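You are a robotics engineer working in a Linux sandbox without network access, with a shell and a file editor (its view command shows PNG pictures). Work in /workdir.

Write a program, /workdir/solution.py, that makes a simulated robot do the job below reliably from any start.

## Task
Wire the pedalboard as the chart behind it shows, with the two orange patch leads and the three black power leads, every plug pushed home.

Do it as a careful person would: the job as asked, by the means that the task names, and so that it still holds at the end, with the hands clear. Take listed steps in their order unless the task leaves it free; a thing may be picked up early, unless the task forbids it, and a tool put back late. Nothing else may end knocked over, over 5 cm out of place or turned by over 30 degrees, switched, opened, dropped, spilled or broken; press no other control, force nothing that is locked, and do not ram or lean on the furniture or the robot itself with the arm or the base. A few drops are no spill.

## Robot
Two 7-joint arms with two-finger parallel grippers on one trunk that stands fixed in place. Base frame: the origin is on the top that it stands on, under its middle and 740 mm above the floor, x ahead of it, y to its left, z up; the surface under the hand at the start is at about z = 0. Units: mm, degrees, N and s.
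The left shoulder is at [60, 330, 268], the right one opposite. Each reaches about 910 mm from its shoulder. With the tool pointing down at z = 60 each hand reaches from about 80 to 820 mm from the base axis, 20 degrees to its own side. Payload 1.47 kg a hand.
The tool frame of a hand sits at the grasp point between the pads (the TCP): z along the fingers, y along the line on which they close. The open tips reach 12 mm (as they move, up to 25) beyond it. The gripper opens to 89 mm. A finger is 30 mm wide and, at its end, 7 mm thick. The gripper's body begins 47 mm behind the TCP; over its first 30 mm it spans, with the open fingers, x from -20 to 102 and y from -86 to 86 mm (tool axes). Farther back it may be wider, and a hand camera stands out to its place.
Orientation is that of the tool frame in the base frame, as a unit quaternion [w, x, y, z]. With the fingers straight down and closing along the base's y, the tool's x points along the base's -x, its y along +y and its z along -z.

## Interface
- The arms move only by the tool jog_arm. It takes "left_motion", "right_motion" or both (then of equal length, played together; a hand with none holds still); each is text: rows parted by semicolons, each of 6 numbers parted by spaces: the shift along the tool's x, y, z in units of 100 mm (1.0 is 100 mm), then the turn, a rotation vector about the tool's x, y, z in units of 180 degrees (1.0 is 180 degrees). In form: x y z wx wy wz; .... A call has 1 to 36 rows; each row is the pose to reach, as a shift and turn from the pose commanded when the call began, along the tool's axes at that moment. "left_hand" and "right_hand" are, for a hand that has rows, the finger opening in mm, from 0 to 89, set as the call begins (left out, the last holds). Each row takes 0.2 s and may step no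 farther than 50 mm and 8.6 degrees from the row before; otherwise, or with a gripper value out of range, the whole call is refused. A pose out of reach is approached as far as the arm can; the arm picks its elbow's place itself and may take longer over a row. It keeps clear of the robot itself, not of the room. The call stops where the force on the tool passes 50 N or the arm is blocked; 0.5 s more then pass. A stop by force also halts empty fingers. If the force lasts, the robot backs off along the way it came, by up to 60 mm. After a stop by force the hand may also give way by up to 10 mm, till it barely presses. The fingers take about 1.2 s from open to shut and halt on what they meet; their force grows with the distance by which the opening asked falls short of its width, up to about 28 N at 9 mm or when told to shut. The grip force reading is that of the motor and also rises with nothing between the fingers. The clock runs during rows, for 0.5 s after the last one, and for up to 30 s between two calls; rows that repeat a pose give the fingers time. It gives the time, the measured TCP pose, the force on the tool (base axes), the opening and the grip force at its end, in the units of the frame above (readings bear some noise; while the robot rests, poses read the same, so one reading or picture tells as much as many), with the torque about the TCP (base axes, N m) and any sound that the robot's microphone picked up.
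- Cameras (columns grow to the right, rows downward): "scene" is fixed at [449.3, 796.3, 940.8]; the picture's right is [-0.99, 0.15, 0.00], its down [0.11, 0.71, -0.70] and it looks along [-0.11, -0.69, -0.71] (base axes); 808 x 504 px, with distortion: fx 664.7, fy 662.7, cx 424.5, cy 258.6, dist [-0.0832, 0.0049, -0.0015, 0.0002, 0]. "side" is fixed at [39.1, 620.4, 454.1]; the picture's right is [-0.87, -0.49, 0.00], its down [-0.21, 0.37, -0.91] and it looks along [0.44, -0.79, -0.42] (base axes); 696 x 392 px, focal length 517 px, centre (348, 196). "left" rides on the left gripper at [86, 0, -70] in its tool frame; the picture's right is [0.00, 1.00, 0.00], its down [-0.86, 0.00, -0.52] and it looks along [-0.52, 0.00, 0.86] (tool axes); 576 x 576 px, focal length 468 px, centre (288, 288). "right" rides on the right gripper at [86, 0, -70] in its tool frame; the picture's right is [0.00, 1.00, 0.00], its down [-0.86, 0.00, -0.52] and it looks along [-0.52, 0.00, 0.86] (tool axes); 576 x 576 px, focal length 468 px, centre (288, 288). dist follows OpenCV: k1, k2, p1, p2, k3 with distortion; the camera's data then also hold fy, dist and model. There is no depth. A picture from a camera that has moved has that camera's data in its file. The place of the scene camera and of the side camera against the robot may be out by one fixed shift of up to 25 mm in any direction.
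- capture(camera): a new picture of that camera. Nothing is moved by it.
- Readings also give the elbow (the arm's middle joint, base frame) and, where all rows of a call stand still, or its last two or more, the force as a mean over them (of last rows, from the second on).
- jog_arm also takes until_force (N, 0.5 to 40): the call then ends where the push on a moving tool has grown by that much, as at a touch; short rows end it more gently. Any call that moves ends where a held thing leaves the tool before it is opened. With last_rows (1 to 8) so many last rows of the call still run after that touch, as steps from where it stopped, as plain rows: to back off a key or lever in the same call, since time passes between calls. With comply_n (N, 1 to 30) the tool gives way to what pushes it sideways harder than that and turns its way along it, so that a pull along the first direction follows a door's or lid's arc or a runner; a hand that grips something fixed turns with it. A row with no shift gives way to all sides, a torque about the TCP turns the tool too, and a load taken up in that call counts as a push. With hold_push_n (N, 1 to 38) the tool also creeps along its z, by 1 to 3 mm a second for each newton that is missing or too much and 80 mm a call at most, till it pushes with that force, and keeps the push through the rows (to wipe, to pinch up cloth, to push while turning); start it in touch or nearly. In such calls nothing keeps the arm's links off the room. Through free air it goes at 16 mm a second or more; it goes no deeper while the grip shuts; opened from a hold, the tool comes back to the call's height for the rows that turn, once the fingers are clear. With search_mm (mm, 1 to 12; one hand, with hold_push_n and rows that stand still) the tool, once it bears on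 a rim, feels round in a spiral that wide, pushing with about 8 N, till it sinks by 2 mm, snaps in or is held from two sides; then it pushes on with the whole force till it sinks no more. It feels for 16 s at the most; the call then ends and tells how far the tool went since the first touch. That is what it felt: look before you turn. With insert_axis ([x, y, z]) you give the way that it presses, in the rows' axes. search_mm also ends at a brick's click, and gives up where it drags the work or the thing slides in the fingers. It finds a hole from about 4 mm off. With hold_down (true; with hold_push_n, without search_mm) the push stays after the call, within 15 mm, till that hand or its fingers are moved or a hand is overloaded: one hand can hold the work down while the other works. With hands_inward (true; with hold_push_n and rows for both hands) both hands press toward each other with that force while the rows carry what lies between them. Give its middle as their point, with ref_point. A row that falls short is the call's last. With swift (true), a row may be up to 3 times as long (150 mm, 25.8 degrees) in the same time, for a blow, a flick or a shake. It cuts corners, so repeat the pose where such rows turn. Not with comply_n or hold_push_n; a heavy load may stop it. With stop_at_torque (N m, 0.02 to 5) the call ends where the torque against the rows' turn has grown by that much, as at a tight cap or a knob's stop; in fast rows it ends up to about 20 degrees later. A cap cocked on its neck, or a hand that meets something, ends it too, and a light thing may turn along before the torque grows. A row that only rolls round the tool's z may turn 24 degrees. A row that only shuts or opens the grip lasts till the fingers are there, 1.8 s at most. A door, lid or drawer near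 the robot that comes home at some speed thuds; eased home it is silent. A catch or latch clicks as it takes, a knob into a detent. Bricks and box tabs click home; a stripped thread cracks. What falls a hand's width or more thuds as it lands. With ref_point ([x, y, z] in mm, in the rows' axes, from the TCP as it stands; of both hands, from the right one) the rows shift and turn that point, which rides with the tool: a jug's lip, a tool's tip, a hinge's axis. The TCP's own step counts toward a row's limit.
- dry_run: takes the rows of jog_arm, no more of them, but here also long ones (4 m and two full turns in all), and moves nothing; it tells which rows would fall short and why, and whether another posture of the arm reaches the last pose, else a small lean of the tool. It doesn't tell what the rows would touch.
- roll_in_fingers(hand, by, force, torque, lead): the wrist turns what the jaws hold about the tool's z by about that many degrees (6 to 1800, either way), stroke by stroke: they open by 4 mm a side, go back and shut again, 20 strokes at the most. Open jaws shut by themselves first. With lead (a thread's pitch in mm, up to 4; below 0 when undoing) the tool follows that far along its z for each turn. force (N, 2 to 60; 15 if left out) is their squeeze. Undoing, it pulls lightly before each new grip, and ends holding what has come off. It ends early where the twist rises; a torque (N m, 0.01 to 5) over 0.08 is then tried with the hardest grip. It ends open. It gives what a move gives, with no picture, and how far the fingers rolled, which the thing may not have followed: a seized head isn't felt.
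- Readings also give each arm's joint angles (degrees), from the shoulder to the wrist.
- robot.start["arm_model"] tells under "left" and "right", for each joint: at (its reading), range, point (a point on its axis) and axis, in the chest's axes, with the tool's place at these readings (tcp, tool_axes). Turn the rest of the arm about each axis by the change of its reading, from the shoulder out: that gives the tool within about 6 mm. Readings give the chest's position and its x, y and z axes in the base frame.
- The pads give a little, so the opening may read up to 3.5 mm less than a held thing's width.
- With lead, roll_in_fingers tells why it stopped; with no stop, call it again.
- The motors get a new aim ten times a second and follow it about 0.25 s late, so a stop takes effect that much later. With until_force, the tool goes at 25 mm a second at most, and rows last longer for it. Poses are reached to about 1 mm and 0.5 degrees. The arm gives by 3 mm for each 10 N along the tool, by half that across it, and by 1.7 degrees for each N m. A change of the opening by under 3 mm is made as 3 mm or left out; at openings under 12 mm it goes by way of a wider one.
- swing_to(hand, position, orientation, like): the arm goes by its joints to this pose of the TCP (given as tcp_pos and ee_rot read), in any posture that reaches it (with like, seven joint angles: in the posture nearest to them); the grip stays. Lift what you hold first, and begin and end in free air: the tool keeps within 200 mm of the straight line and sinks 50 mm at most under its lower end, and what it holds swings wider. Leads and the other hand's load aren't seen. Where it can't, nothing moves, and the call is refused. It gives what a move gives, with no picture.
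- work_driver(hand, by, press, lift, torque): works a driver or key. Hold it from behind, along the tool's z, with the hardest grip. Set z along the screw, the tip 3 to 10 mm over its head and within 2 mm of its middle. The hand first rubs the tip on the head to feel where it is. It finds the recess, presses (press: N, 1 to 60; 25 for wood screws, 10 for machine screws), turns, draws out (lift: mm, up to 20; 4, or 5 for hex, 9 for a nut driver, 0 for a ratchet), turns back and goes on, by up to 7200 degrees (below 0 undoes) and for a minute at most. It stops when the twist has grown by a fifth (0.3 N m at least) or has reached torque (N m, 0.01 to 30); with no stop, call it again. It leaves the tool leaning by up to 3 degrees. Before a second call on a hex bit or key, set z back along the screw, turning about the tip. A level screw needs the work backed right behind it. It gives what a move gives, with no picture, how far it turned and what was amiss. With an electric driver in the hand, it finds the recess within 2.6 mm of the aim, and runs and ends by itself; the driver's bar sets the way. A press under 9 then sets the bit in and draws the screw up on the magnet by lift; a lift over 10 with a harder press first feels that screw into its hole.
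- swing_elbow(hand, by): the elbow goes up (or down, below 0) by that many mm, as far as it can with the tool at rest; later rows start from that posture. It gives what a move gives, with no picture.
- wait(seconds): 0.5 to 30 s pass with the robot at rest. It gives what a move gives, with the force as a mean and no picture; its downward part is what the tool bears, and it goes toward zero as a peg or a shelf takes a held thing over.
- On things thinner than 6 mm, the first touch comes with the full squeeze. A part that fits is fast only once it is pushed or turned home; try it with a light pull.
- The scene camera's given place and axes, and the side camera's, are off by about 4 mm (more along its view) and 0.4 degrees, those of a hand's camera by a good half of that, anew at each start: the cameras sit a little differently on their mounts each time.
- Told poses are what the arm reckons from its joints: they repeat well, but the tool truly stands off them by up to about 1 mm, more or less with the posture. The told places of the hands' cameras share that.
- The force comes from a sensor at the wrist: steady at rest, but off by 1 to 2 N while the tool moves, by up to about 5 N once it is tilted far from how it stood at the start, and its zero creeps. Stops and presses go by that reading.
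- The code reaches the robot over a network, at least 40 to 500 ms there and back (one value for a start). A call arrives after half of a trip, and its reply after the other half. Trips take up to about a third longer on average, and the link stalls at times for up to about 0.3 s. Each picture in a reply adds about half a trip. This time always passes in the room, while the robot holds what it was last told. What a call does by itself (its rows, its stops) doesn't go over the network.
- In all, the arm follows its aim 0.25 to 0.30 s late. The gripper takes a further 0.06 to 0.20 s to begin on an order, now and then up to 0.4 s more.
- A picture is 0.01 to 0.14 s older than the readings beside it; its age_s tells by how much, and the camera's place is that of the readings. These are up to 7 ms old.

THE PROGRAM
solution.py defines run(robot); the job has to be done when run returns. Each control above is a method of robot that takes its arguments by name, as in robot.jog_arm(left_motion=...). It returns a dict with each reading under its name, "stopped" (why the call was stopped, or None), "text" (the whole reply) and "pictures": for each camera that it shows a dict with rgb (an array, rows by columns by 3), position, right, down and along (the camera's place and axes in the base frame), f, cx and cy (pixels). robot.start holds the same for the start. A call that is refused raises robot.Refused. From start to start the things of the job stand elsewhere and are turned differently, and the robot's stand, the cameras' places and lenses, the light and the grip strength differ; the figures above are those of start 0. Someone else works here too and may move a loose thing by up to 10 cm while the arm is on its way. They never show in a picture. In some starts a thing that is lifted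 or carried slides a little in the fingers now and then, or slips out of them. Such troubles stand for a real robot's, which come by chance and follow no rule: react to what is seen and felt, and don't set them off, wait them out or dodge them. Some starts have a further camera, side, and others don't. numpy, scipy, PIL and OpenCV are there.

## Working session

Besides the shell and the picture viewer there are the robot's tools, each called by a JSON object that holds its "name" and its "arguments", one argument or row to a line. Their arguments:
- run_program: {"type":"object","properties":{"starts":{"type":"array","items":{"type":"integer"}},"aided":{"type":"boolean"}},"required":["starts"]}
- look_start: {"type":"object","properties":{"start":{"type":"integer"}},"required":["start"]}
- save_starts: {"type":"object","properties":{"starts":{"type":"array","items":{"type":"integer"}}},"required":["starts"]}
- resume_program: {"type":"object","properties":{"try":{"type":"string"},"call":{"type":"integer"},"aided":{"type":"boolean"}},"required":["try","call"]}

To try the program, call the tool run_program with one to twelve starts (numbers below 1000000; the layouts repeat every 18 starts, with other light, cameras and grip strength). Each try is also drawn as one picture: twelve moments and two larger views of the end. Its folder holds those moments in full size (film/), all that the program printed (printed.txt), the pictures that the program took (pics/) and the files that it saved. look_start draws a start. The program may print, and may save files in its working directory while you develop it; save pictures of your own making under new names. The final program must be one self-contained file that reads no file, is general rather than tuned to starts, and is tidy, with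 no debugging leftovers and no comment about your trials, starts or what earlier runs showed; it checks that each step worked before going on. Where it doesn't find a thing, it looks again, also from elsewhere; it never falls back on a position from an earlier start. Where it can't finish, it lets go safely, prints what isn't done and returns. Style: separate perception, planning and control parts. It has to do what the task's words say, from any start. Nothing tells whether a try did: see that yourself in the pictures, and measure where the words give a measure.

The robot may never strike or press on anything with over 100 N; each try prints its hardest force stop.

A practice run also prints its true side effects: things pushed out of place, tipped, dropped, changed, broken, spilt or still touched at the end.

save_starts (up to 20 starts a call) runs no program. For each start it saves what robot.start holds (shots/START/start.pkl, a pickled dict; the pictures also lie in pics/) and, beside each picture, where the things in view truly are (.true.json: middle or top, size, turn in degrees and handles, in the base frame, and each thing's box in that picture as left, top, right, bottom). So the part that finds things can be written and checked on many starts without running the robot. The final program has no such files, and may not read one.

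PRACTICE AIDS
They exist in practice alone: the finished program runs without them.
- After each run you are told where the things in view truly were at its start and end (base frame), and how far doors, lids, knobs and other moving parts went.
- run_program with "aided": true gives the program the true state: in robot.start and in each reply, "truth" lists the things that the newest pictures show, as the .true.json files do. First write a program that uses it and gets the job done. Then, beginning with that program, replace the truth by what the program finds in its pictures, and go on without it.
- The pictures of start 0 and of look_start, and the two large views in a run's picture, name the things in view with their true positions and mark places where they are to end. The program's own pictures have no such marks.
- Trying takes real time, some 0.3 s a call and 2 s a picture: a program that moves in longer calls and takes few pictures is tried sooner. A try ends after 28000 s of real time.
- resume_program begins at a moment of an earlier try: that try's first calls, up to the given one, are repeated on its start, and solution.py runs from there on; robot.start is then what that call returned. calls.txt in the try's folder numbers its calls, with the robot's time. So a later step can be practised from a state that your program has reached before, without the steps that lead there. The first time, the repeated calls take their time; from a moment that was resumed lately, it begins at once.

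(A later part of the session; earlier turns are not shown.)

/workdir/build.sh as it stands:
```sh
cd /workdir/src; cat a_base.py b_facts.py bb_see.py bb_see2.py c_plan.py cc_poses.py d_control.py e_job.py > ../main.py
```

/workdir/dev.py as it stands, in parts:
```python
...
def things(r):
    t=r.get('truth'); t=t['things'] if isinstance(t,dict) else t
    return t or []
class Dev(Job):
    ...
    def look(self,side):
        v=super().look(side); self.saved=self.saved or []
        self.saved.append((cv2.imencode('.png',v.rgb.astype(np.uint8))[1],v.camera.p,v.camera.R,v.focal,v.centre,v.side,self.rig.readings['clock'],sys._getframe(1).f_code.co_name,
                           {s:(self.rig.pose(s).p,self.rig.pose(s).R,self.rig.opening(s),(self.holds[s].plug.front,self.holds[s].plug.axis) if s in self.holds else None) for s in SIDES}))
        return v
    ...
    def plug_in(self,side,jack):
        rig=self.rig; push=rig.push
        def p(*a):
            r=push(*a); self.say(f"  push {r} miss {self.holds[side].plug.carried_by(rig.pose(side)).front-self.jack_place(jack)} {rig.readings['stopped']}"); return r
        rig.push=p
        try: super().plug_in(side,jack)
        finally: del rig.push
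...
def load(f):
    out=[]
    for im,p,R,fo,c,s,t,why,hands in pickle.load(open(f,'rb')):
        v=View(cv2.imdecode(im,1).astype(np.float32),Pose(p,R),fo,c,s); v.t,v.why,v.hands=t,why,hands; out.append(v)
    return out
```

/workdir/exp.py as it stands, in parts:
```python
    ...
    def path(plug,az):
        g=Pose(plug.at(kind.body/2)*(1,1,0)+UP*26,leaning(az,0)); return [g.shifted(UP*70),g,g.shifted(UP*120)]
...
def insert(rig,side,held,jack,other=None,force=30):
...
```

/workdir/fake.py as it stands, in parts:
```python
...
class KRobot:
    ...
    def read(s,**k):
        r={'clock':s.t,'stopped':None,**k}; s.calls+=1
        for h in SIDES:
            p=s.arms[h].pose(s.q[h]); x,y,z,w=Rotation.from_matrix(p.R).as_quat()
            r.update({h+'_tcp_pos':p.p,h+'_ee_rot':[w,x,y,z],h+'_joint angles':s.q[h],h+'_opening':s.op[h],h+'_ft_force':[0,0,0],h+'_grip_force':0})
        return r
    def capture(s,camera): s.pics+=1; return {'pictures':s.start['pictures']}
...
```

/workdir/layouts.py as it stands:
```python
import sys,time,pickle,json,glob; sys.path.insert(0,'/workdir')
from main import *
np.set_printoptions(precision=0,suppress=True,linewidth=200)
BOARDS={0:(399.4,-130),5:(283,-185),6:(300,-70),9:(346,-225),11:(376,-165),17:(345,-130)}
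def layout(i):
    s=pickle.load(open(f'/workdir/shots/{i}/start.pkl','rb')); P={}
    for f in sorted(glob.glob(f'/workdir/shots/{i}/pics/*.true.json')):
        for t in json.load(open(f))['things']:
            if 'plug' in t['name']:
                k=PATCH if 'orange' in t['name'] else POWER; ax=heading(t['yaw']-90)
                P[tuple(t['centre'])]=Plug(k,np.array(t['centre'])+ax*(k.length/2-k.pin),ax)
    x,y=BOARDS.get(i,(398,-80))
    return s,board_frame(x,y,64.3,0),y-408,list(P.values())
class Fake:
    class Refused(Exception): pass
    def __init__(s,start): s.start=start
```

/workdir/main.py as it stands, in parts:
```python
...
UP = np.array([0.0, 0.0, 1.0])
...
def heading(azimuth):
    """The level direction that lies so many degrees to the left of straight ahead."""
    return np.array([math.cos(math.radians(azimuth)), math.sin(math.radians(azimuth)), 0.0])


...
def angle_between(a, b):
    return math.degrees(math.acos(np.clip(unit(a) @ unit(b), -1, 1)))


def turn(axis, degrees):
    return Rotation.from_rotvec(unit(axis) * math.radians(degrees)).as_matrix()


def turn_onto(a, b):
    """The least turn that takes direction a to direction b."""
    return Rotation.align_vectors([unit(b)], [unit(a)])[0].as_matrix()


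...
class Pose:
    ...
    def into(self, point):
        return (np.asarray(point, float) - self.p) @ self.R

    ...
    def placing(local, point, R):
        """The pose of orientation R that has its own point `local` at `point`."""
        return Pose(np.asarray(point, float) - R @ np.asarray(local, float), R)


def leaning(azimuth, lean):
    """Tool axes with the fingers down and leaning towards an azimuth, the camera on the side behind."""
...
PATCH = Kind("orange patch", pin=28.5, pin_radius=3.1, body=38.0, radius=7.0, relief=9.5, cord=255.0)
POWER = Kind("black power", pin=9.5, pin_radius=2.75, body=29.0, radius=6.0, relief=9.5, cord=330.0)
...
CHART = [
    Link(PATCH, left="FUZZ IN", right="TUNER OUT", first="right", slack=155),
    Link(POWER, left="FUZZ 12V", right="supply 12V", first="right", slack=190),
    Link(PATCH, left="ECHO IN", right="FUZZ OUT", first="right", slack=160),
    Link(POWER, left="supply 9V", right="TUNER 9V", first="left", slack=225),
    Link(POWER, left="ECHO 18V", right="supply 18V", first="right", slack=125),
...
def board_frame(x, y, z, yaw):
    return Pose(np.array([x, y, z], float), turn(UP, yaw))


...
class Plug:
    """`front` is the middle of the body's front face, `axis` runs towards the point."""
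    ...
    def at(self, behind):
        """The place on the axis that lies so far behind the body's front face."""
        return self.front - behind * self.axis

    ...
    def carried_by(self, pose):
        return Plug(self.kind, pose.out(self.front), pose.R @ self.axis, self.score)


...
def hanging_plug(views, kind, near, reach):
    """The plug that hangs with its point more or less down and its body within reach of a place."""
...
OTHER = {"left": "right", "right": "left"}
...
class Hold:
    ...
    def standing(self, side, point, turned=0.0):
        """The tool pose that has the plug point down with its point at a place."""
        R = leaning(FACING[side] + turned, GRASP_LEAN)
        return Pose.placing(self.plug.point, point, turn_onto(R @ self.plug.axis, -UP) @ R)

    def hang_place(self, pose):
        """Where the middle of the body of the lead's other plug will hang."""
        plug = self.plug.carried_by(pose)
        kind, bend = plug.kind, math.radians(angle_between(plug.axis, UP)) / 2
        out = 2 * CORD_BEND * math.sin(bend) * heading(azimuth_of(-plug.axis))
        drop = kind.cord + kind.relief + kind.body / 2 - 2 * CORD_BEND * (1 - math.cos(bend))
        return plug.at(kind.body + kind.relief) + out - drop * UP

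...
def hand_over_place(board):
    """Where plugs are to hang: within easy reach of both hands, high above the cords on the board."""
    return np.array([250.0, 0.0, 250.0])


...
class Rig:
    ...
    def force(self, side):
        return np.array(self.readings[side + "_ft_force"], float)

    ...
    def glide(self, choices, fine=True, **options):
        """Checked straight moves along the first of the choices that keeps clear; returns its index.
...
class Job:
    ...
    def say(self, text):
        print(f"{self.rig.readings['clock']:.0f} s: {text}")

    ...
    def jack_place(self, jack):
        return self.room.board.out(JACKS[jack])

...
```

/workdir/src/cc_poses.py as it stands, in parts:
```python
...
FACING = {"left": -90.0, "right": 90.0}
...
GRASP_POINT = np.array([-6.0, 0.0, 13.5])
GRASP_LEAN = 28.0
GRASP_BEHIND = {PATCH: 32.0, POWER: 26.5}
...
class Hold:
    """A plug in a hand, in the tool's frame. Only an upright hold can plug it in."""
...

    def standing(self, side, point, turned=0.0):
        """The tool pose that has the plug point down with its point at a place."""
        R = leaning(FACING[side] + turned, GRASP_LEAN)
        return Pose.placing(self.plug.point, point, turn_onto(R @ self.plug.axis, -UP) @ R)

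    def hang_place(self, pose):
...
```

```bash
cd /workdir && head -90 runs/013_start2/printed.txt | cut -c1-190
```

```text
38 s: the board is at [397.8 -80.4  64. ], the wall at y = -486
56 s: the right hand has a orange patch lead
102 s:   hanging off [-5.4 -7.3 -3.5] tilt 5 score 0.70
108 s:   shut True score 0.68 tilt 5 opening 14.0
108 s: the left hand has a plug upright
133 s:   hanging off [-2.1 17.2 -3. ] tilt 12 score 0.66
142 s:   shut True score 0.65 tilt 12 opening 14.0
142 s: the right hand has a plug upright
147 s:   [carried] left in-hand error [ 0.4  0.2 -1.2] tilt 1 vs 0 opening 14.0
147 s:   [carried] right in-hand error [-0.   0.4  1. ] tilt 1 vs 0 opening 14.0
162 s:   push True miss [ 0.2  1.  -1.2] stopped in row 3 (right hand): it sank and bears again, or is held from two sides; the commanded pose is now the measured one
163 s: TUNER OUT is plugged
183 s:   push True miss [ 0.4 -0.3 -2.2] stopped in row 3 (left hand): it sank and bears again, or is held from two sides; the commanded pose is now the measured one
184 s: FUZZ IN is plugged
212 s: the left hand has a black power lead
239 s:   hanging off [  9.4 -11.    2.4] tilt 3 score 0.71
247 s:   shut True score 0.74 tilt 5 opening 11.7
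247 s: the right hand has a plug upright
275 s:   hanging off [-22.   -9.2  -1.9] tilt 15 score 0.72
284 s:   shut True score 0.76 tilt 15 opening 11.7
284 s: the left hand has a plug upright
290 s:   [carried] right in-hand error [-0.4  0.4 -0.1] tilt 5 vs 0 opening 11.7
290 s:   [carried] left in-hand error [ 0.9  0.2 -0.2] tilt 3 vs 0 opening 11.2
299 s:   push True miss [ 0.4  0.7 -1.3] stopped in row 3 (right hand): it sank and bears again, or is held from two sides; the commanded pose is now the measured one
300 s: supply 12V is plugged
319 s:   push True miss [ 0.5 -0.1 -0.1] stopped in row 3 (left hand): it sank and bears again, or is held from two sides; the commanded pose is now the measured one
320 s: FUZZ 12V is plugged
348 s: the right hand has a orange patch lead
399 s:   hanging off [  4.9 -10.2  -4.2] tilt 15 score 0.67
406 s:   shut True score 0.66 tilt 15 opening 14.0
406 s: the left hand has a plug upright
430 s:   hanging off [-3.  20.4  6.7] tilt 23 score 0.65
438 s:   shut True score 0.65 tilt 24 opening 13.5
438 s: the right hand has a plug upright
443 s:   [carried] left in-hand error [ 0.6 -0.1 -0.7] tilt 1 vs 0 opening 14.0
443 s:   [carried] right in-hand error [-0.7  0.4 -1. ] tilt 2 vs 0 opening 13.5
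451 s:   push True miss [ 0.5  0.8 -3.5] stopped in row 3 (right hand): it sank and bears again, or is held from two sides; the commanded pose is now the measured one
452 s: FUZZ OUT is plugged
473 s:   push True miss [ 0.8 -0.8 -2.1] stopped in row 3 (left hand): it sank and bears again, or is held from two sides; the commanded pose is now the measured one
474 s: ECHO IN is plugged
500 s: the left hand has a black power lead
533 s:   hanging off [ 0.5 -2.3  4.8] tilt 5 score 0.71
542 s:   shut True score 0.75 tilt 5 opening 11.2
542 s: the right hand has a plug upright
566 s:   hanging off [-11.2  -7.6   6.1] tilt 24 score 0.75
575 s:   shut True score 0.75 tilt 24 opening 11.7
575 s: the left hand has a plug upright
583 s:   [carried] right in-hand error [-0.1  0.1  1.2] tilt 3 vs 0 opening 11.2
583 s:   [carried] left in-hand error [-0.7  0.3 -1.2] tilt 2 vs 0 opening 11.7
604 s:   push False miss [ 0.3 -1.1  2.4] None
623 s:   push False miss [0.9 2.4 1.9] None
625 s: the plug did not snap into supply 9V
650 s:   hanging off [-11.2 -10.5   9.6] tilt 31 score 0.77
662 s:   shut True score 0.78 tilt 31 opening 11.7
662 s: the left hand has a plug upright
668 s:   [carried] right in-hand error [-0.7 -0.6  0.2] tilt 3 vs 0 opening 11.2
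668 s:   [carried] left in-hand error [-1.6  0.  -1.1] tilt 2 vs 0 opening 11.7
684 s:   push False miss [ 0.5 -0.9  0.6] stopped in row 3 (left hand): it sank and bears again, or is held from two sides; the commanded pose is now the measured one
696 s:   push False miss [ 0.4  0.8 -0.5] stopped in row 3 (left hand): it sank and bears again, or is held from two sides; the commanded pose is now the measured one
698 s: the plug did not snap into supply 9V
722 s:   hanging off [-10.9 -11.3  10.6] tilt 33 score 0.77
734 s:   shut True score 0.77 tilt 33 opening 11.7
734 s: the left hand has a plug upright
741 s:   [carried] right in-hand error [-0.   0.4  0.9] tilt 3 vs 0 opening 11.2
741 s:   [carried] left in-hand error [-1.3  0.  -1.2] tilt 1 vs 0 opening 11.7
762 s:   push False miss [0.  1.6 1.6] None
780 s:   push False miss [0.2 1.9 0.9] None
782 s: the plug did not snap into supply 9V
807 s:   hanging off [-10.3 -12.2  11.6] tilt 35 score 0.77
817 s:   shut True score 0.76 tilt 35 opening 11.7
817 s: the left hand has a plug upright
828 s:   [carried] right in-hand error [0.2 0.1 0.2] tilt 3 vs 0 opening 11.2
828 s:   [carried] left in-hand error [-0.5 -0.4 -0.9] tilt 4 vs 0 opening 11.2
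850 s:   push False miss [0.1 0.1 2.1] None
868 s:   push False miss [0.2 1.8 1.5] None
870 s: the plug did not snap into supply 9V
895 s:   hanging off [-10.  -12.7  12. ] tilt 36 score 0.75
903 s:   shut True score 0.76 tilt 35 opening 11.7
903 s: the left hand has a plug upright
910 s:   [carried] right in-hand error [-0.1 -0.2  0.3] tilt 3 vs 0 opening 11.2
910 s:   [carried] left in-hand error [-0.9  0.1 -0.4] tilt 1 vs 0 opening 11.7
932 s:   push False miss [0.4 0.2 1.9] None
950 s:   push False miss [0.3 1.5 1.6] None
952 s: the plug did not snap into supply 9V
976 s:   hanging off [-10.8 -12.4  12.2] tilt 35 score 0.75
985 s:   shut True score 0.76 tilt 35 opening 11.7
985 s: the left hand has a plug upright
992 s:   [carried] right in-hand error [ 1.1 -0.2  2. ] tilt 7 vs 0 opening 11.2
992 s:   [carried] left in-hand error [-1.  -0.2 -0. ] tilt 1 vs 0 opening 11.7
1014 s:   push False miss [-0.2  1.5  2.2] None
```

View /workdir/runs/013_start2/film.png

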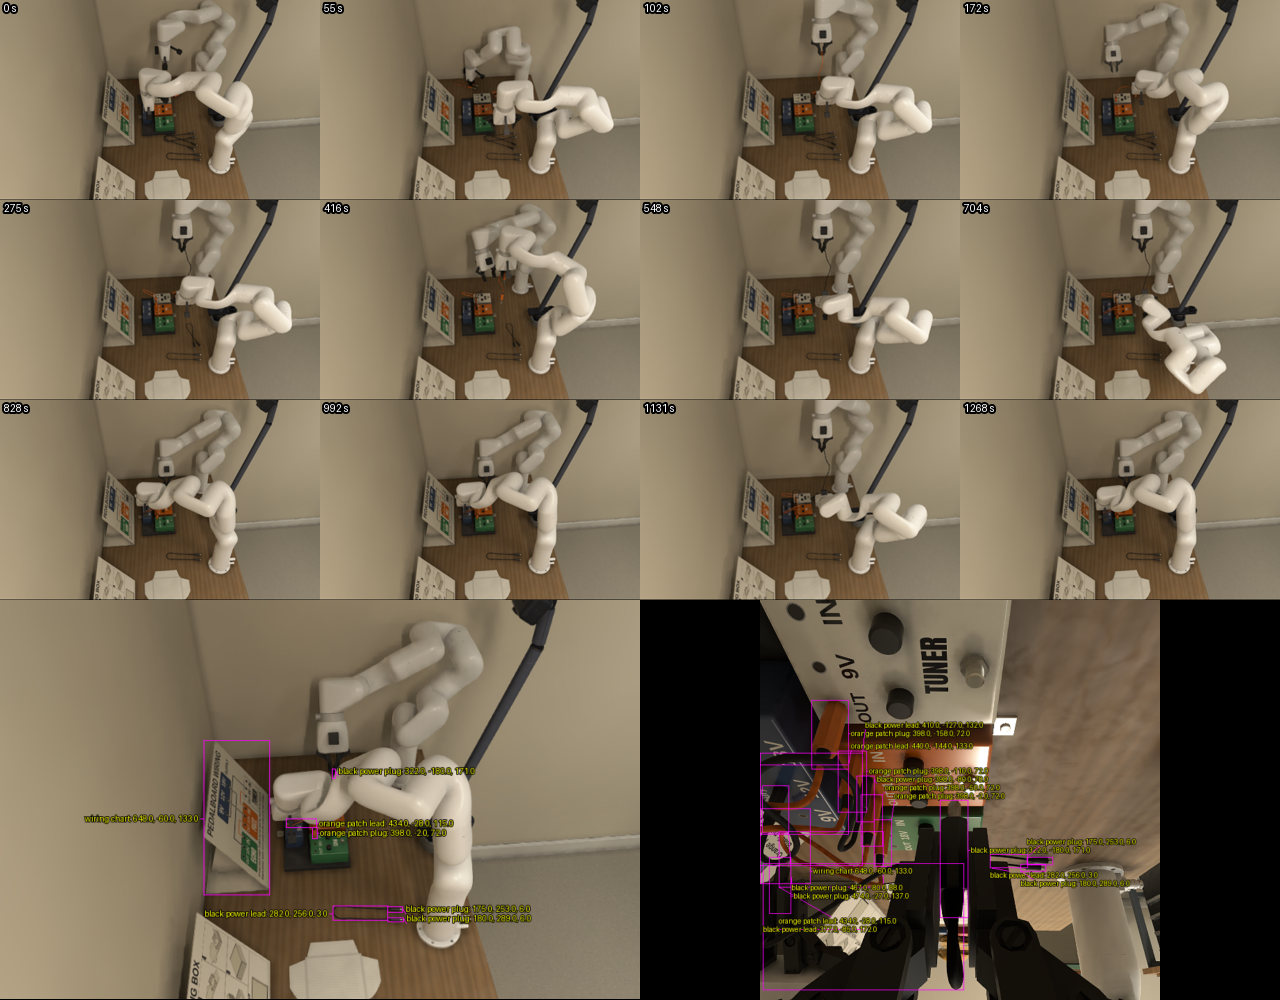

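```bash
cd /workdir && ls runs/013_start2/film runs/013_start2/pics | head -30; awk 'NR>1' runs/013_start2/calls.txt | cut -c1-90 | sed -n '1,3p'; grep -n -E "^ *[0-9]+ .*(47[0-9]\.|60[0-9]\.|58[0-9]\.)" runs/013_start2/calls.txt | cut -c1-110 | head -30
```

```text
runs/013_start2/film:
00_0s.png
01_55s.png
02_102s.png
03_172s.png
04_275s.png
05_416s.png
06_548s.png
07_704s.png
08_828s.png
09_992s.png
10_1131s.png
11_1268s.png

runs/013_start2/pics:
000_left.json
000_left.png
000_right.json
000_right.png
000_scene.json
000_scene.png
000_side.json
000_side.png
009_left.json
009_left.png
012_left.json
012_left.png
015_left.json
015_left.png
021_right.json
2 7.5 s swing_to
3 10.8 s swing_to
4 14.0 s swing_to
247:247 472.9 s jog_arm
248:248 474.1 s jog_arm
249:249 476.9 s jog_arm
308:308 580.5 s jog_arm
309:309 582.8 s jog_arm
310:310 582.9 s capture
311:311 583.8 s jog_arm
312:312 585.0 s jog_arm
313:313 586.6 s jog_arm
314:314 604.3 s jog_arm
315:315 605.5 s jog_arm
```

```bash
cd /workdir && cat >> dev.py <<'E'
def resumed(robot,start,board,wall,standing=(),cls=Dev):
    s=pickle.load(open(f'/workdir/shots/{start%18}/start.pkl','rb'))
    class F: start=s
    job=cls(F); job.rig.robot=robot; job.rig.readings=robot.start; job.room.board=board_frame(*board); job.room.wall_y=wall
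    job.place=hand_over_place(job.room.board)
    for link in CHART:
        for j in (link.left,link.right):
            if j in standing: job.room.standing[j]=link.kind
    return job
def sheet(V,name,cols=3,gamma=0.7):
    ims=[(255*(v.rgb/255)**gamma).astype(np.uint8)[:,:,::-1].copy() for v in V]
    for im,v in zip(ims,V):
        if hasattr(v,'t'): cv2.putText(im,f'{v.t:.0f} {v.side} {v.why}',(4,18),0,0.6,(0,255,255),2)
    while len(ims)%cols: ims.append(ims[0]*0)
    cv2.imwrite(name,np.vstack([np.hstack(ims[k:k+cols]) for k in range(0,len(ims),cols)]))
E
cat > solution.py <<'E'
import sys; sys.path.insert(0,'/workdir')
from dev import *
def run(robot):
    job=resumed(robot,2,(397.8,-80.4,64,0.15),-486,['TUNER OUT','FUZZ IN','supply 12V','FUZZ 12V','FUZZ OUT','ECHO IN'])
    job.rig.mounts={'left':np.array([0.45,2.47,-4.65,0.13,-0.05,0.07]),'right':np.array([2.12,1.76,-2.56,-0.02,0.09,-0.1])}
    V=[job.look('left'),job.look('right')]; print(job.rig.force('left')); robot.capture(camera='scene'); robot.capture(camera='side')
    sheet(V,'a.png',2)
E
cp tmp/a.png tmp/b.png; python3 - <<'E'
import sys; sys.path.insert(0,'/workdir')
from dev import *
V=load('/workdir/runs/013_start2/views.pkl'); print([(round(v.t),v.side[0],v.why[:6]) for v in V if v.t<600])
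E
```

```text
[(18, 'l', 'look_f'), (20, 'l', 'look_f'), (23, 'l', 'look_f'), (30, 'r', 'look_f'), (32, 'r', 'look_f'), (34, 'r', 'look_f'), (43, 'r', 'look_f'), (51, 'r', 'pick_p'), (81, 'l', 'still_'), (81, 'l', 'still_'), (88, 'l', 'still_'), (88, 'l', 'still_'), (97, 'l', 'still_'), (97, 'l', 'still_'), (100, 'l', 'find_h'), (102, 'l', 'find_h'), (106, 'l', 'take_h'), (128, 'r', 'still_'), (128, 'r', 'still_'), (132, 'r', 'find_h'), (133, 'r', 'find_h'), (140, 'r', 'take_h'), (200, 'l', 'look_f'), (207, 'l', 'pick_p'), (234, 'r', 'still_'), (234, 'r', 'still_'), (237, 'r', 'find_h'), (239, 'r', 'find_h'), (245, 'r', 'take_h'), (270, 'l', 'still_'), (270, 'l', 'still_'), (273, 'l', 'find_h'), (275, 'l', 'find_h'), (281, 'l', 'take_h'), (336, 'r', 'look_f'), (343, 'r', 'pick_p'), (367, 'l', 'still_'), (367, 'l', 'still_'), (374, 'l', 'still_'), (374, 'l', 'still_'), (383, 'l', 'still_'), (383, 'l', 'still_'), (394, 'l', 'still_'), (394, 'l', 'still_'), (398, 'l', 'find_h'), (399, 'l', 'find_h'), (404, 'l', 'take_h'), (425, 'r', 'still_'), (425, 'r', 'still_'), (428, 'r', 'find_h'), (430, 'r', 'find_h'), (436, 'r', 'take_h'), (490, 'l', 'look_f'), (495, 'l', 'pick_p'), (521, 'r', 'still_'), (521, 'r', 'still_'), (528, 'r', 'still_'), (528, 'r', 'still_'), (532, 'r', 'find_h'), (533, 'r', 'find_h'), (540, 'r', 'take_h'), (561, 'l', 'still_'), (561, 'l', 'still_'), (564, 'l', 'find_h'), (566, 'l', 'find_h'), (572, 'l', 'take_h')]
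```

{"name": "resume_program", "arguments": {
  "try": "013_start2",
  "call": 314,
  "aided": true
}}

```text
start 2: the program ran to its end; ended at 605 s after 4 calls; force stops 0; side effects: pb power1 a is still touched; pb power1 b is still touched; pb patch0 is still touched; picture: runs/014_start2/film.png
truly, at the start (base frame, mm): orange patch lead middle [339.0, -262.0, 4.0]; orange patch plug middle [237.0, -267.0, 7.0], turned -64.0 degrees; orange patch plug middle [253.0, -299.0, 7.0], turned -64.0 degrees; orange patch lead middle [508.0, -425.0, 3.0]; orange patch plug middle [427.0, -365.0, 7.0], turned -116.0 degrees; orange patch plug middle [411.0, -397.0, 7.0], turned -116.0 degrees; black power lead middle [289.0, 114.0, 3.0]; black power plug middle [183.0, 125.0, 6.0], turned -86.0 degrees; black power plug middle [185.0, 89.0, 6.0], turned -86.0 degrees; black power lead middle [285.0, 139.0, 5.0]; black power plug middle [204.0, 206.0, 6.0], turned -123.0 degrees; black power plug middle [184.0, 175.0, 6.0], turned -123.0 degrees; black power lead middle [282.0, 256.0, 3.0]; black power plug middle [180.0, 289.0, 6.0], turned -98.0 degrees; black power plug middle [175.0, 253.0, 6.0], turned -98.0 degrees; wiring chart middle [648.0, -60.0, 133.0], turned -89.0 degrees
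truly, at the end (base frame, mm): orange patch lead middle [429.0, -27.0, 106.0]; orange patch plug middle [398.0, -2.0, 72.0], turned -174.0 degrees; orange patch plug middle [398.0, -50.0, 72.0], turned 28.0 degrees; orange patch lead middle [440.0, -144.0, 133.0]; orange patch plug middle [398.0, -110.0, 72.0], turned -149.0 degrees; orange patch plug middle [398.0, -158.0, 72.0], turned 24.0 degrees; black power lead middle [410.0, -127.0, 132.0]; black power plug middle [467.0, -80.0, 88.0], turned 31.0 degrees; black power plug middle [398.0, -80.0, 78.0], turned -119.0 degrees; black power lead middle [368.0, -97.0, 155.0]; black power plug middle [467.0, -36.0, 92.0], turned 64.0 degrees; black power plug middle [323.0, -180.0, 173.0], turned -154.0 degrees; black power lead middle [282.0, 256.0, 3.0]; black power plug middle [180.0, 289.0, 6.0], turned -98.0 degrees; black power plug middle [175.0, 253.0, 6.0], turned -98.0 degrees; wiring chart middle [648.0, -60.0, 133.0], turned -89.0 degrees
truly, parts that move: white shipping box lid flap turns from 90 (shut) to 0 (open) degrees: 0 at the start, 0 to 0 on the way, 0 at the end
[-1.   4.4 11.3]
```

```bash
cd /workdir && ls runs/014_start2 runs/014_start2/pics && python3 - <<'E'
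import sys,glob; sys.path.insert(0,'/workdir')
from dev import *
V=load('/workdir/runs/013_start2/views.pkl')
a=cv2.imread('runs/014_start2/a.png')
S=[cv2.imread(f) for f in sorted(glob.glob('runs/014_start2/pics/*side.png'))[-1:]+sorted(glob.glob('runs/014_start2/pics/*scene.png'))[-1:]]
s=cv2.resize(S[0][130:330,100:300],(576,576),interpolation=cv2.INTER_CUBIC)
sc=sorted(glob.glob('runs/013_start2/pics/*scene.png')); print(sc)
row=[cv2.resize(cv2.imread(f)[180:350,290:460],(576,576),interpolation=cv2.INTER_CUBIC) for f in ('runs/013_start2/film/04_275s.png','runs/013_start2/film/05_416s.png','runs/013_start2/film/06_548s.png')]
cv2.imwrite('tmp/a.png',np.vstack([np.hstack([a,s]),np.hstack(row)]))
E
```

```text
runs/014_start2:
a.png
calls.txt
film
film.png
pics
printed.txt
solution.py

runs/014_start2/pics:
358_left.json
358_left.png
359_right.json
359_right.png
360_scene.json
360_scene.png
361_side.json
361_side.png
['runs/013_start2/pics/000_scene.png', 'runs/013_start2/pics/105_scene.png', 'runs/013_start2/pics/188_scene.png', 'runs/013_start2/pics/273_scene.png', 'runs/013_start2/pics/352_scene.png', 'runs/013_start2/pics/388_scene.png', 'runs/013_start2/pics/424_scene.png', 'runs/013_start2/pics/463_scene.png', 'runs/013_start2/pics/497_scene.png', 'runs/013_start2/pics/530_scene.png', 'runs/013_start2/pics/563_scene.png', 'runs/013_start2/pics/596_scene.png', 'runs/013_start2/pics/629_scene.png']
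```

View /workdir/tmp/a.png

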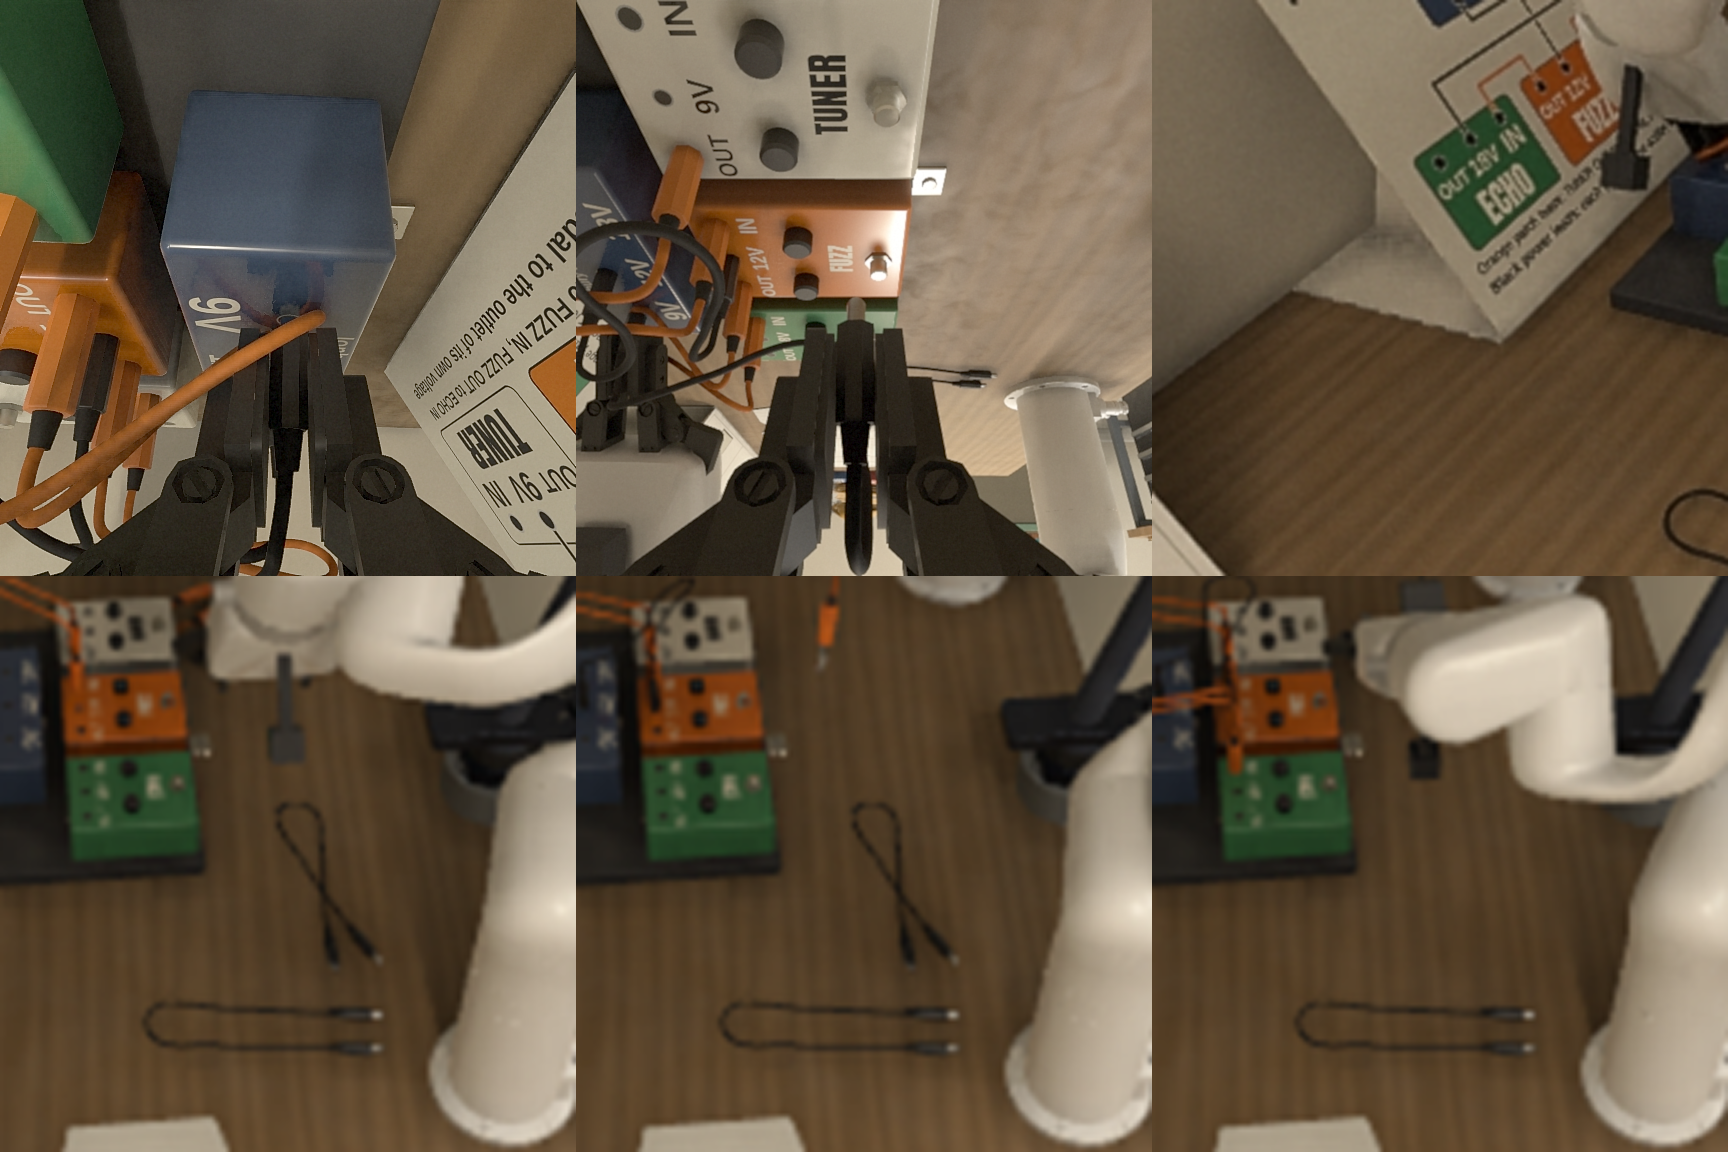

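```bash
cd /workdir && sed -n '84,104p' runs/013_start2/calls.txt | tr '\n' ';' && python3 - <<'E'
s=open('src/cc_poses.py').read()
s=s.replace('''    def standing(self, side, point, turned=0.0):
        """The tool pose that has the plug point down with its point at a place."""
        R = leaning(FACING[side] + turned, GRASP_LEAN)
        return Pose.placing(self.plug.point, point, turn_onto(R @ self.plug.axis, -UP) @ R)
''','''    def standing(self, side, point, tilt=0.0, turned=0.0):
        """The tool pose that has the plug point down with its point at a place, its tail tilted towards the robot."""
        R = leaning(FACING[side] + turned, GRASP_LEAN)
        return Pose.placing(self.plug.point, point, turn((0, -1, 0), tilt) @ turn_onto(R @ self.plug.axis, -UP) @ R)
''')
open('src/cc_poses.py','w').write(s)
E
sh build.sh; cat >> dev.py <<'E'
def nominal(kind):
    ax=leaning(0,GRASP_LEAN).T@-UP
    return Hold(Plug(kind,GRASP_POINT+GRASP_BEHIND[kind]*ax,ax),True)
def leads(job,label):
    T=things(job.rig.robot.capture(camera='scene')); job.say(f"  [{label}] "+str([(t['name'][:1],job.room.board.into(t['centre']).round().tolist()) for t in T if 'lead' in t['name'] and t['centre'][2]>40]))
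E
python3 - <<'E'
import sys; sys.path.insert(0,'/workdir')
from dev import *
V=load('/workdir/runs/013_start2/views.pkl')
print([(round(v.t),v.hands['left'][3]) for v in V if 130<v.t<145][-1:],nominal(PATCH))
E
```

```text
84 146.0 s jog_arm;85 147.4 s jog_arm;86 147.5 s capture;87 148.4 s jog_arm;88 149.6 s jog_arm;89 151.3 s jog_arm;90 162.4 s jog_arm;91 163.4 s jog_arm;92 166.2 s jog_arm;93 172.2 s jog_arm;94 174.8 s jog_arm;95 176.1 s jog_arm;96 177.7 s jog_arm;97 183.4 s jog_arm;98 184.4 s jog_arm;99 187.3 s jog_arm;100 193.2 s jog_arm;101 195.0 s swing_to;102 196.4 s swing_to;103 198.3 s jog_arm;104 199.9 s swing_to;[(140, (array([ 8.4, -0. , 41. ]), array([0.5, 0. , 0.9])))] Hold(plug=Plug(kind=Kind(name='orange patch', pin=28.5, pin_radius=3.1, body=38.0, radius=7.0, relief=9.5, cord=255.0), front=array([ 9. ,  0. , 41.8]), axis=array([0.5, 0. , 0.9]), score=0.0), upright=True)
```

```bash
cd /workdir && cat > solution.py <<'E'
import sys; sys.path.insert(0,'/workdir')
from dev import *
def run(robot):
    job=resumed(robot,2,(397.8,-80.4,64,0.15),-486,['TUNER OUT']); rig=job.rig
    rig.mounts={'left':np.array([0.45,2.47,-4.65,0.13,-0.05,0.07]),'right':np.array([2.12,1.76,-2.56,-0.02,0.09,-0.1])}
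    h=job.holds['left']=nominal(PATCH); J=job.jack_place('FUZZ IN'); V=[]
    def shot(l): leads(job,l)
    shot('start')
    for az,tilt in ((110,40),(95,0),(95,25),(150,45)):
        far=job.jack_place('TUNER OUT')+165*heading(az)+60*UP
        rig.glide([{'left':[h.standing('left',far)]}],step=15); shot(f'far {az}')
        rig.glide([{'left':[h.standing('left',far,tilt),h.standing('left',J+45*UP,tilt)]}],step=15); shot(f'tilt {tilt}')
        rig.glide([{'left':[h.standing('left',J+25*UP)]}],step=15); shot('upright')
    job.plug_in('left','FUZZ IN'); shot('in')
E
```

```text
(no output)
```

{"name": "resume_program", "arguments": {
  "try": "013_start2",
  "call": 93,
  "aided": true
}}

```text
start 2: the program ran to its end; ended at 269 s after 57 calls; force stops 0; side effects: none; picture: runs/015_start2/film.png
truly, at the start (base frame, mm): orange patch lead middle [339.0, -262.0, 4.0]; orange patch plug middle [237.0, -267.0, 7.0], turned -64.0 degrees; orange patch plug middle [253.0, -299.0, 7.0], turned -64.0 degrees; orange patch lead middle [508.0, -425.0, 3.0]; orange patch plug middle [427.0, -365.0, 7.0], turned -116.0 degrees; orange patch plug middle [411.0, -397.0, 7.0], turned -116.0 degrees; black power lead middle [289.0, 114.0, 3.0]; black power plug middle [183.0, 125.0, 6.0], turned -86.0 degrees; black power plug middle [185.0, 89.0, 6.0], turned -86.0 degrees; black power lead middle [285.0, 139.0, 5.0]; black power plug middle [204.0, 206.0, 6.0], turned -123.0 degrees; black power plug middle [184.0, 175.0, 6.0], turned -123.0 degrees; black power lead middle [282.0, 256.0, 3.0]; black power plug middle [180.0, 289.0, 6.0], turned -98.0 degrees; black power plug middle [175.0, 253.0, 6.0], turned -98.0 degrees; wiring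 chart middle [648.0, -60.0, 133.0], turned -89.0 degrees
truly, at the end (base frame, mm): orange patch plug middle [237.0, -267.0, 7.0], turned -64.0 degrees; orange patch plug middle [253.0, -299.0, 7.0], turned -64.0 degrees; orange patch lead middle [437.0, -144.0, 142.0]; orange patch plug middle [398.0, -110.0, 72.0], turned -148.0 degrees; orange patch plug middle [398.0, -158.0, 72.0], turned 24.0 degrees; black power lead middle [289.0, 114.0, 3.0]; black power plug middle [183.0, 125.0, 6.0], turned -86.0 degrees; black power plug middle [185.0, 89.0, 6.0], turned -86.0 degrees; black power lead middle [285.0, 139.0, 5.0]; black power plug middle [204.0, 206.0, 6.0], turned -123.0 degrees; black power plug middle [184.0, 175.0, 6.0], turned -123.0 degrees; black power lead middle [282.0, 256.0, 3.0]; black power plug middle [180.0, 289.0, 6.0], turned -98.0 degrees; black power plug middle [175.0, 253.0, 6.0], turned -98.0 degrees; wiring chart middle [648.0, -60.0, 133.0], turned -89.0 degrees; white shipping box lid flap middle [370.0, 367.0, 2.0], turned to 0.0 degrees (shut 90.0, open 0.0)
truly, parts that move: white shipping box lid flap turns from 90 (shut) to 0 (open) degrees: 0 at the start, 0 to 0 on the way, 0 at the end
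172 s:   [start] [('o', [-58.0, -45.0, 134.0])]
175 s:   [far 110] [('o', [-7.0, -2.0, 123.0])]
181 s:   [tilt 40] [('o', [-10.0, -67.0, 123.0])]
188 s:   [upright] [('o', [34.0, -74.0, 109.0])]
190 s:   [far 95] [('o', [16.0, -2.0, 121.0])]
196 s:   [tilt 0] [('o', [33.0, -77.0, 116.0])]
198 s:   [upright] [('o', [34.0, -74.0, 108.0])]
200 s:   [far 95] [('o', [16.0, -3.0, 121.0])]
207 s:   [tilt 25] [('o', [7.0, -71.0, 123.0])]
215 s:   [upright] [('o', [33.0, -73.0, 109.0])]
221 s:   [far 150] [('o', [-58.0, -34.0, 127.0])]
227 s:   [tilt 45] [('o', [-16.0, -66.0, 122.0])]
231 s:   [upright] [('o', [33.0, -72.0, 109.0])]
250 s:   push False miss [ 1.3  4.3 19.2] stopped in row 3 (left hand): it sank and bears again, or is held from two sides; the commanded pose is now the measured one
259 s:   push True miss [ 0.  -1.8 -3.6] stopped in row 3 (left hand): it sank and bears again, or is held from two sides; the commanded pose is now the measured one
260 s: FUZZ IN is plugged
269 s:   [in] [('o', [39.0, -64.0, 78.0])]
```

```bash
cd /workdir && ls runs/015_start2/pics
```

```text
116_scene.json
116_scene.png
118_scene.json
118_scene.png
122_scene.json
122_scene.png
128_scene.json
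128_scene.png
130_scene.json
130_scene.png
135_scene.json
135_scene.png
137_scene.json
137_scene.png
139_scene.json
139_scene.png
144_scene.json
144_scene.png
150_scene.json
150_scene.png
155_scene.json
155_scene.png
158_scene.json
158_scene.png
162_scene.json
162_scene.png
174_scene.json
174_scene.png
```

```bash
cd /workdir && python3 - <<'E'
import sys; sys.path.insert(0,'/workdir')
from dev import *
from layouts import layout
s,b,w,P=layout(2)
V=load('/workdir/runs/013_start2/views.pkl')
for v in V:
    if v.why=='pick_plug':
        p,R,*_=v.hands[v.side]; pl=min(P,key=lambda q:np.linalg.norm((q.at(q.kind.body/2)-p)[:2]))
        o=min((q for q in P if q is not pl and q.kind is pl.kind),key=lambda q:abs(np.linalg.norm(q.front-pl.front)-36)+angle_between(q.axis,pl.axis))
        print(round(v.t),v.side,p,pl.front,'partner on its','left' if np.cross(pl.axis,o.front-pl.front)[2]>0 else 'right')
    if v.why=='take_hanging' and v.t<600:
        h=OTHER[v.side]; kind=PATCH if v.hands[h][2]>13 else POWER
        G=[u for u in V if u.side==v.side and u.why in('find_hanging',) and 0<v.t-u.t<14]+[v]
        hold=Hold(Plug(kind,*v.hands[h][3]),True); near=hold.hang_place(Pose(*v.hands[h][:2])); pl=hanging_plug(G,kind,near,45)
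        print('   ',round(v.t),v.side,'off',pl.at(kind.body/2)-near,'axis deg',pl.axis[:2]*57,'holder plug axis',hold.plug.carried_by(Pose(*v.hands[h][:2])).axis)
ims=[cv2.resize(cv2.imread(f'runs/015_start2/pics/{n}_scene.png')[120:330,250:460],(420,420),interpolation=cv2.INTER_CUBIC) for n in (116,118,122,128,158,174)]
ims2=[cv2.resize(cv2.imread(f'runs/013_start2/film/{n}.png')[30:330,250:550],(420,420),interpolation=cv2.INTER_CUBIC) for n in ('02_102s','04_275s','05_416s')]
cv2.imwrite('tmp/a.png',np.vstack([np.hstack(ims[:3]),np.hstack(ims[3:]),np.hstack(ims2)]))
E
```

```text
51 right [ 419. -401.   95.] [ 402. -393.    7.] partner on its right
    106 left off [-5. -8. -4.] axis deg [ -1. -10.] holder plug axis [-0. -1. -0.]
    140 right off [-2. 19. -3.] axis deg [ 6. 12.] holder plug axis [-0.  0. -1.]
207 left [184.  90.  95.] [171.  88.   6.] partner on its right
    245 right off [10. -9.  1.] axis deg [3. 7.] holder plug axis [ 0.  1. -0.]
    281 left off [-22.  -9.  -2.] axis deg [  6. -17.] holder plug axis [-0. -0. -1.]
343 right [ 258. -296.   98.] [ 244. -303.    7.] partner on its right
    404 left off [  5. -10.  -5.] axis deg [-13.  -1.] holder plug axis [-0. -1. -0.]
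    436 right off [-2. 22.  6.] axis deg [ 9. 23.] holder plug axis [-0.  0. -1.]
495 left [185. 186.  99.] [172. 183.   6.] partner on its right
    540 right off [ 1. -1.  4.] axis deg [5. 4.] holder plug axis [-0.  1. -0.]
    572 left off [-12.  -7.   6.] axis deg [  8. -24.] holder plug axis [ 0. -0. -1.]
```

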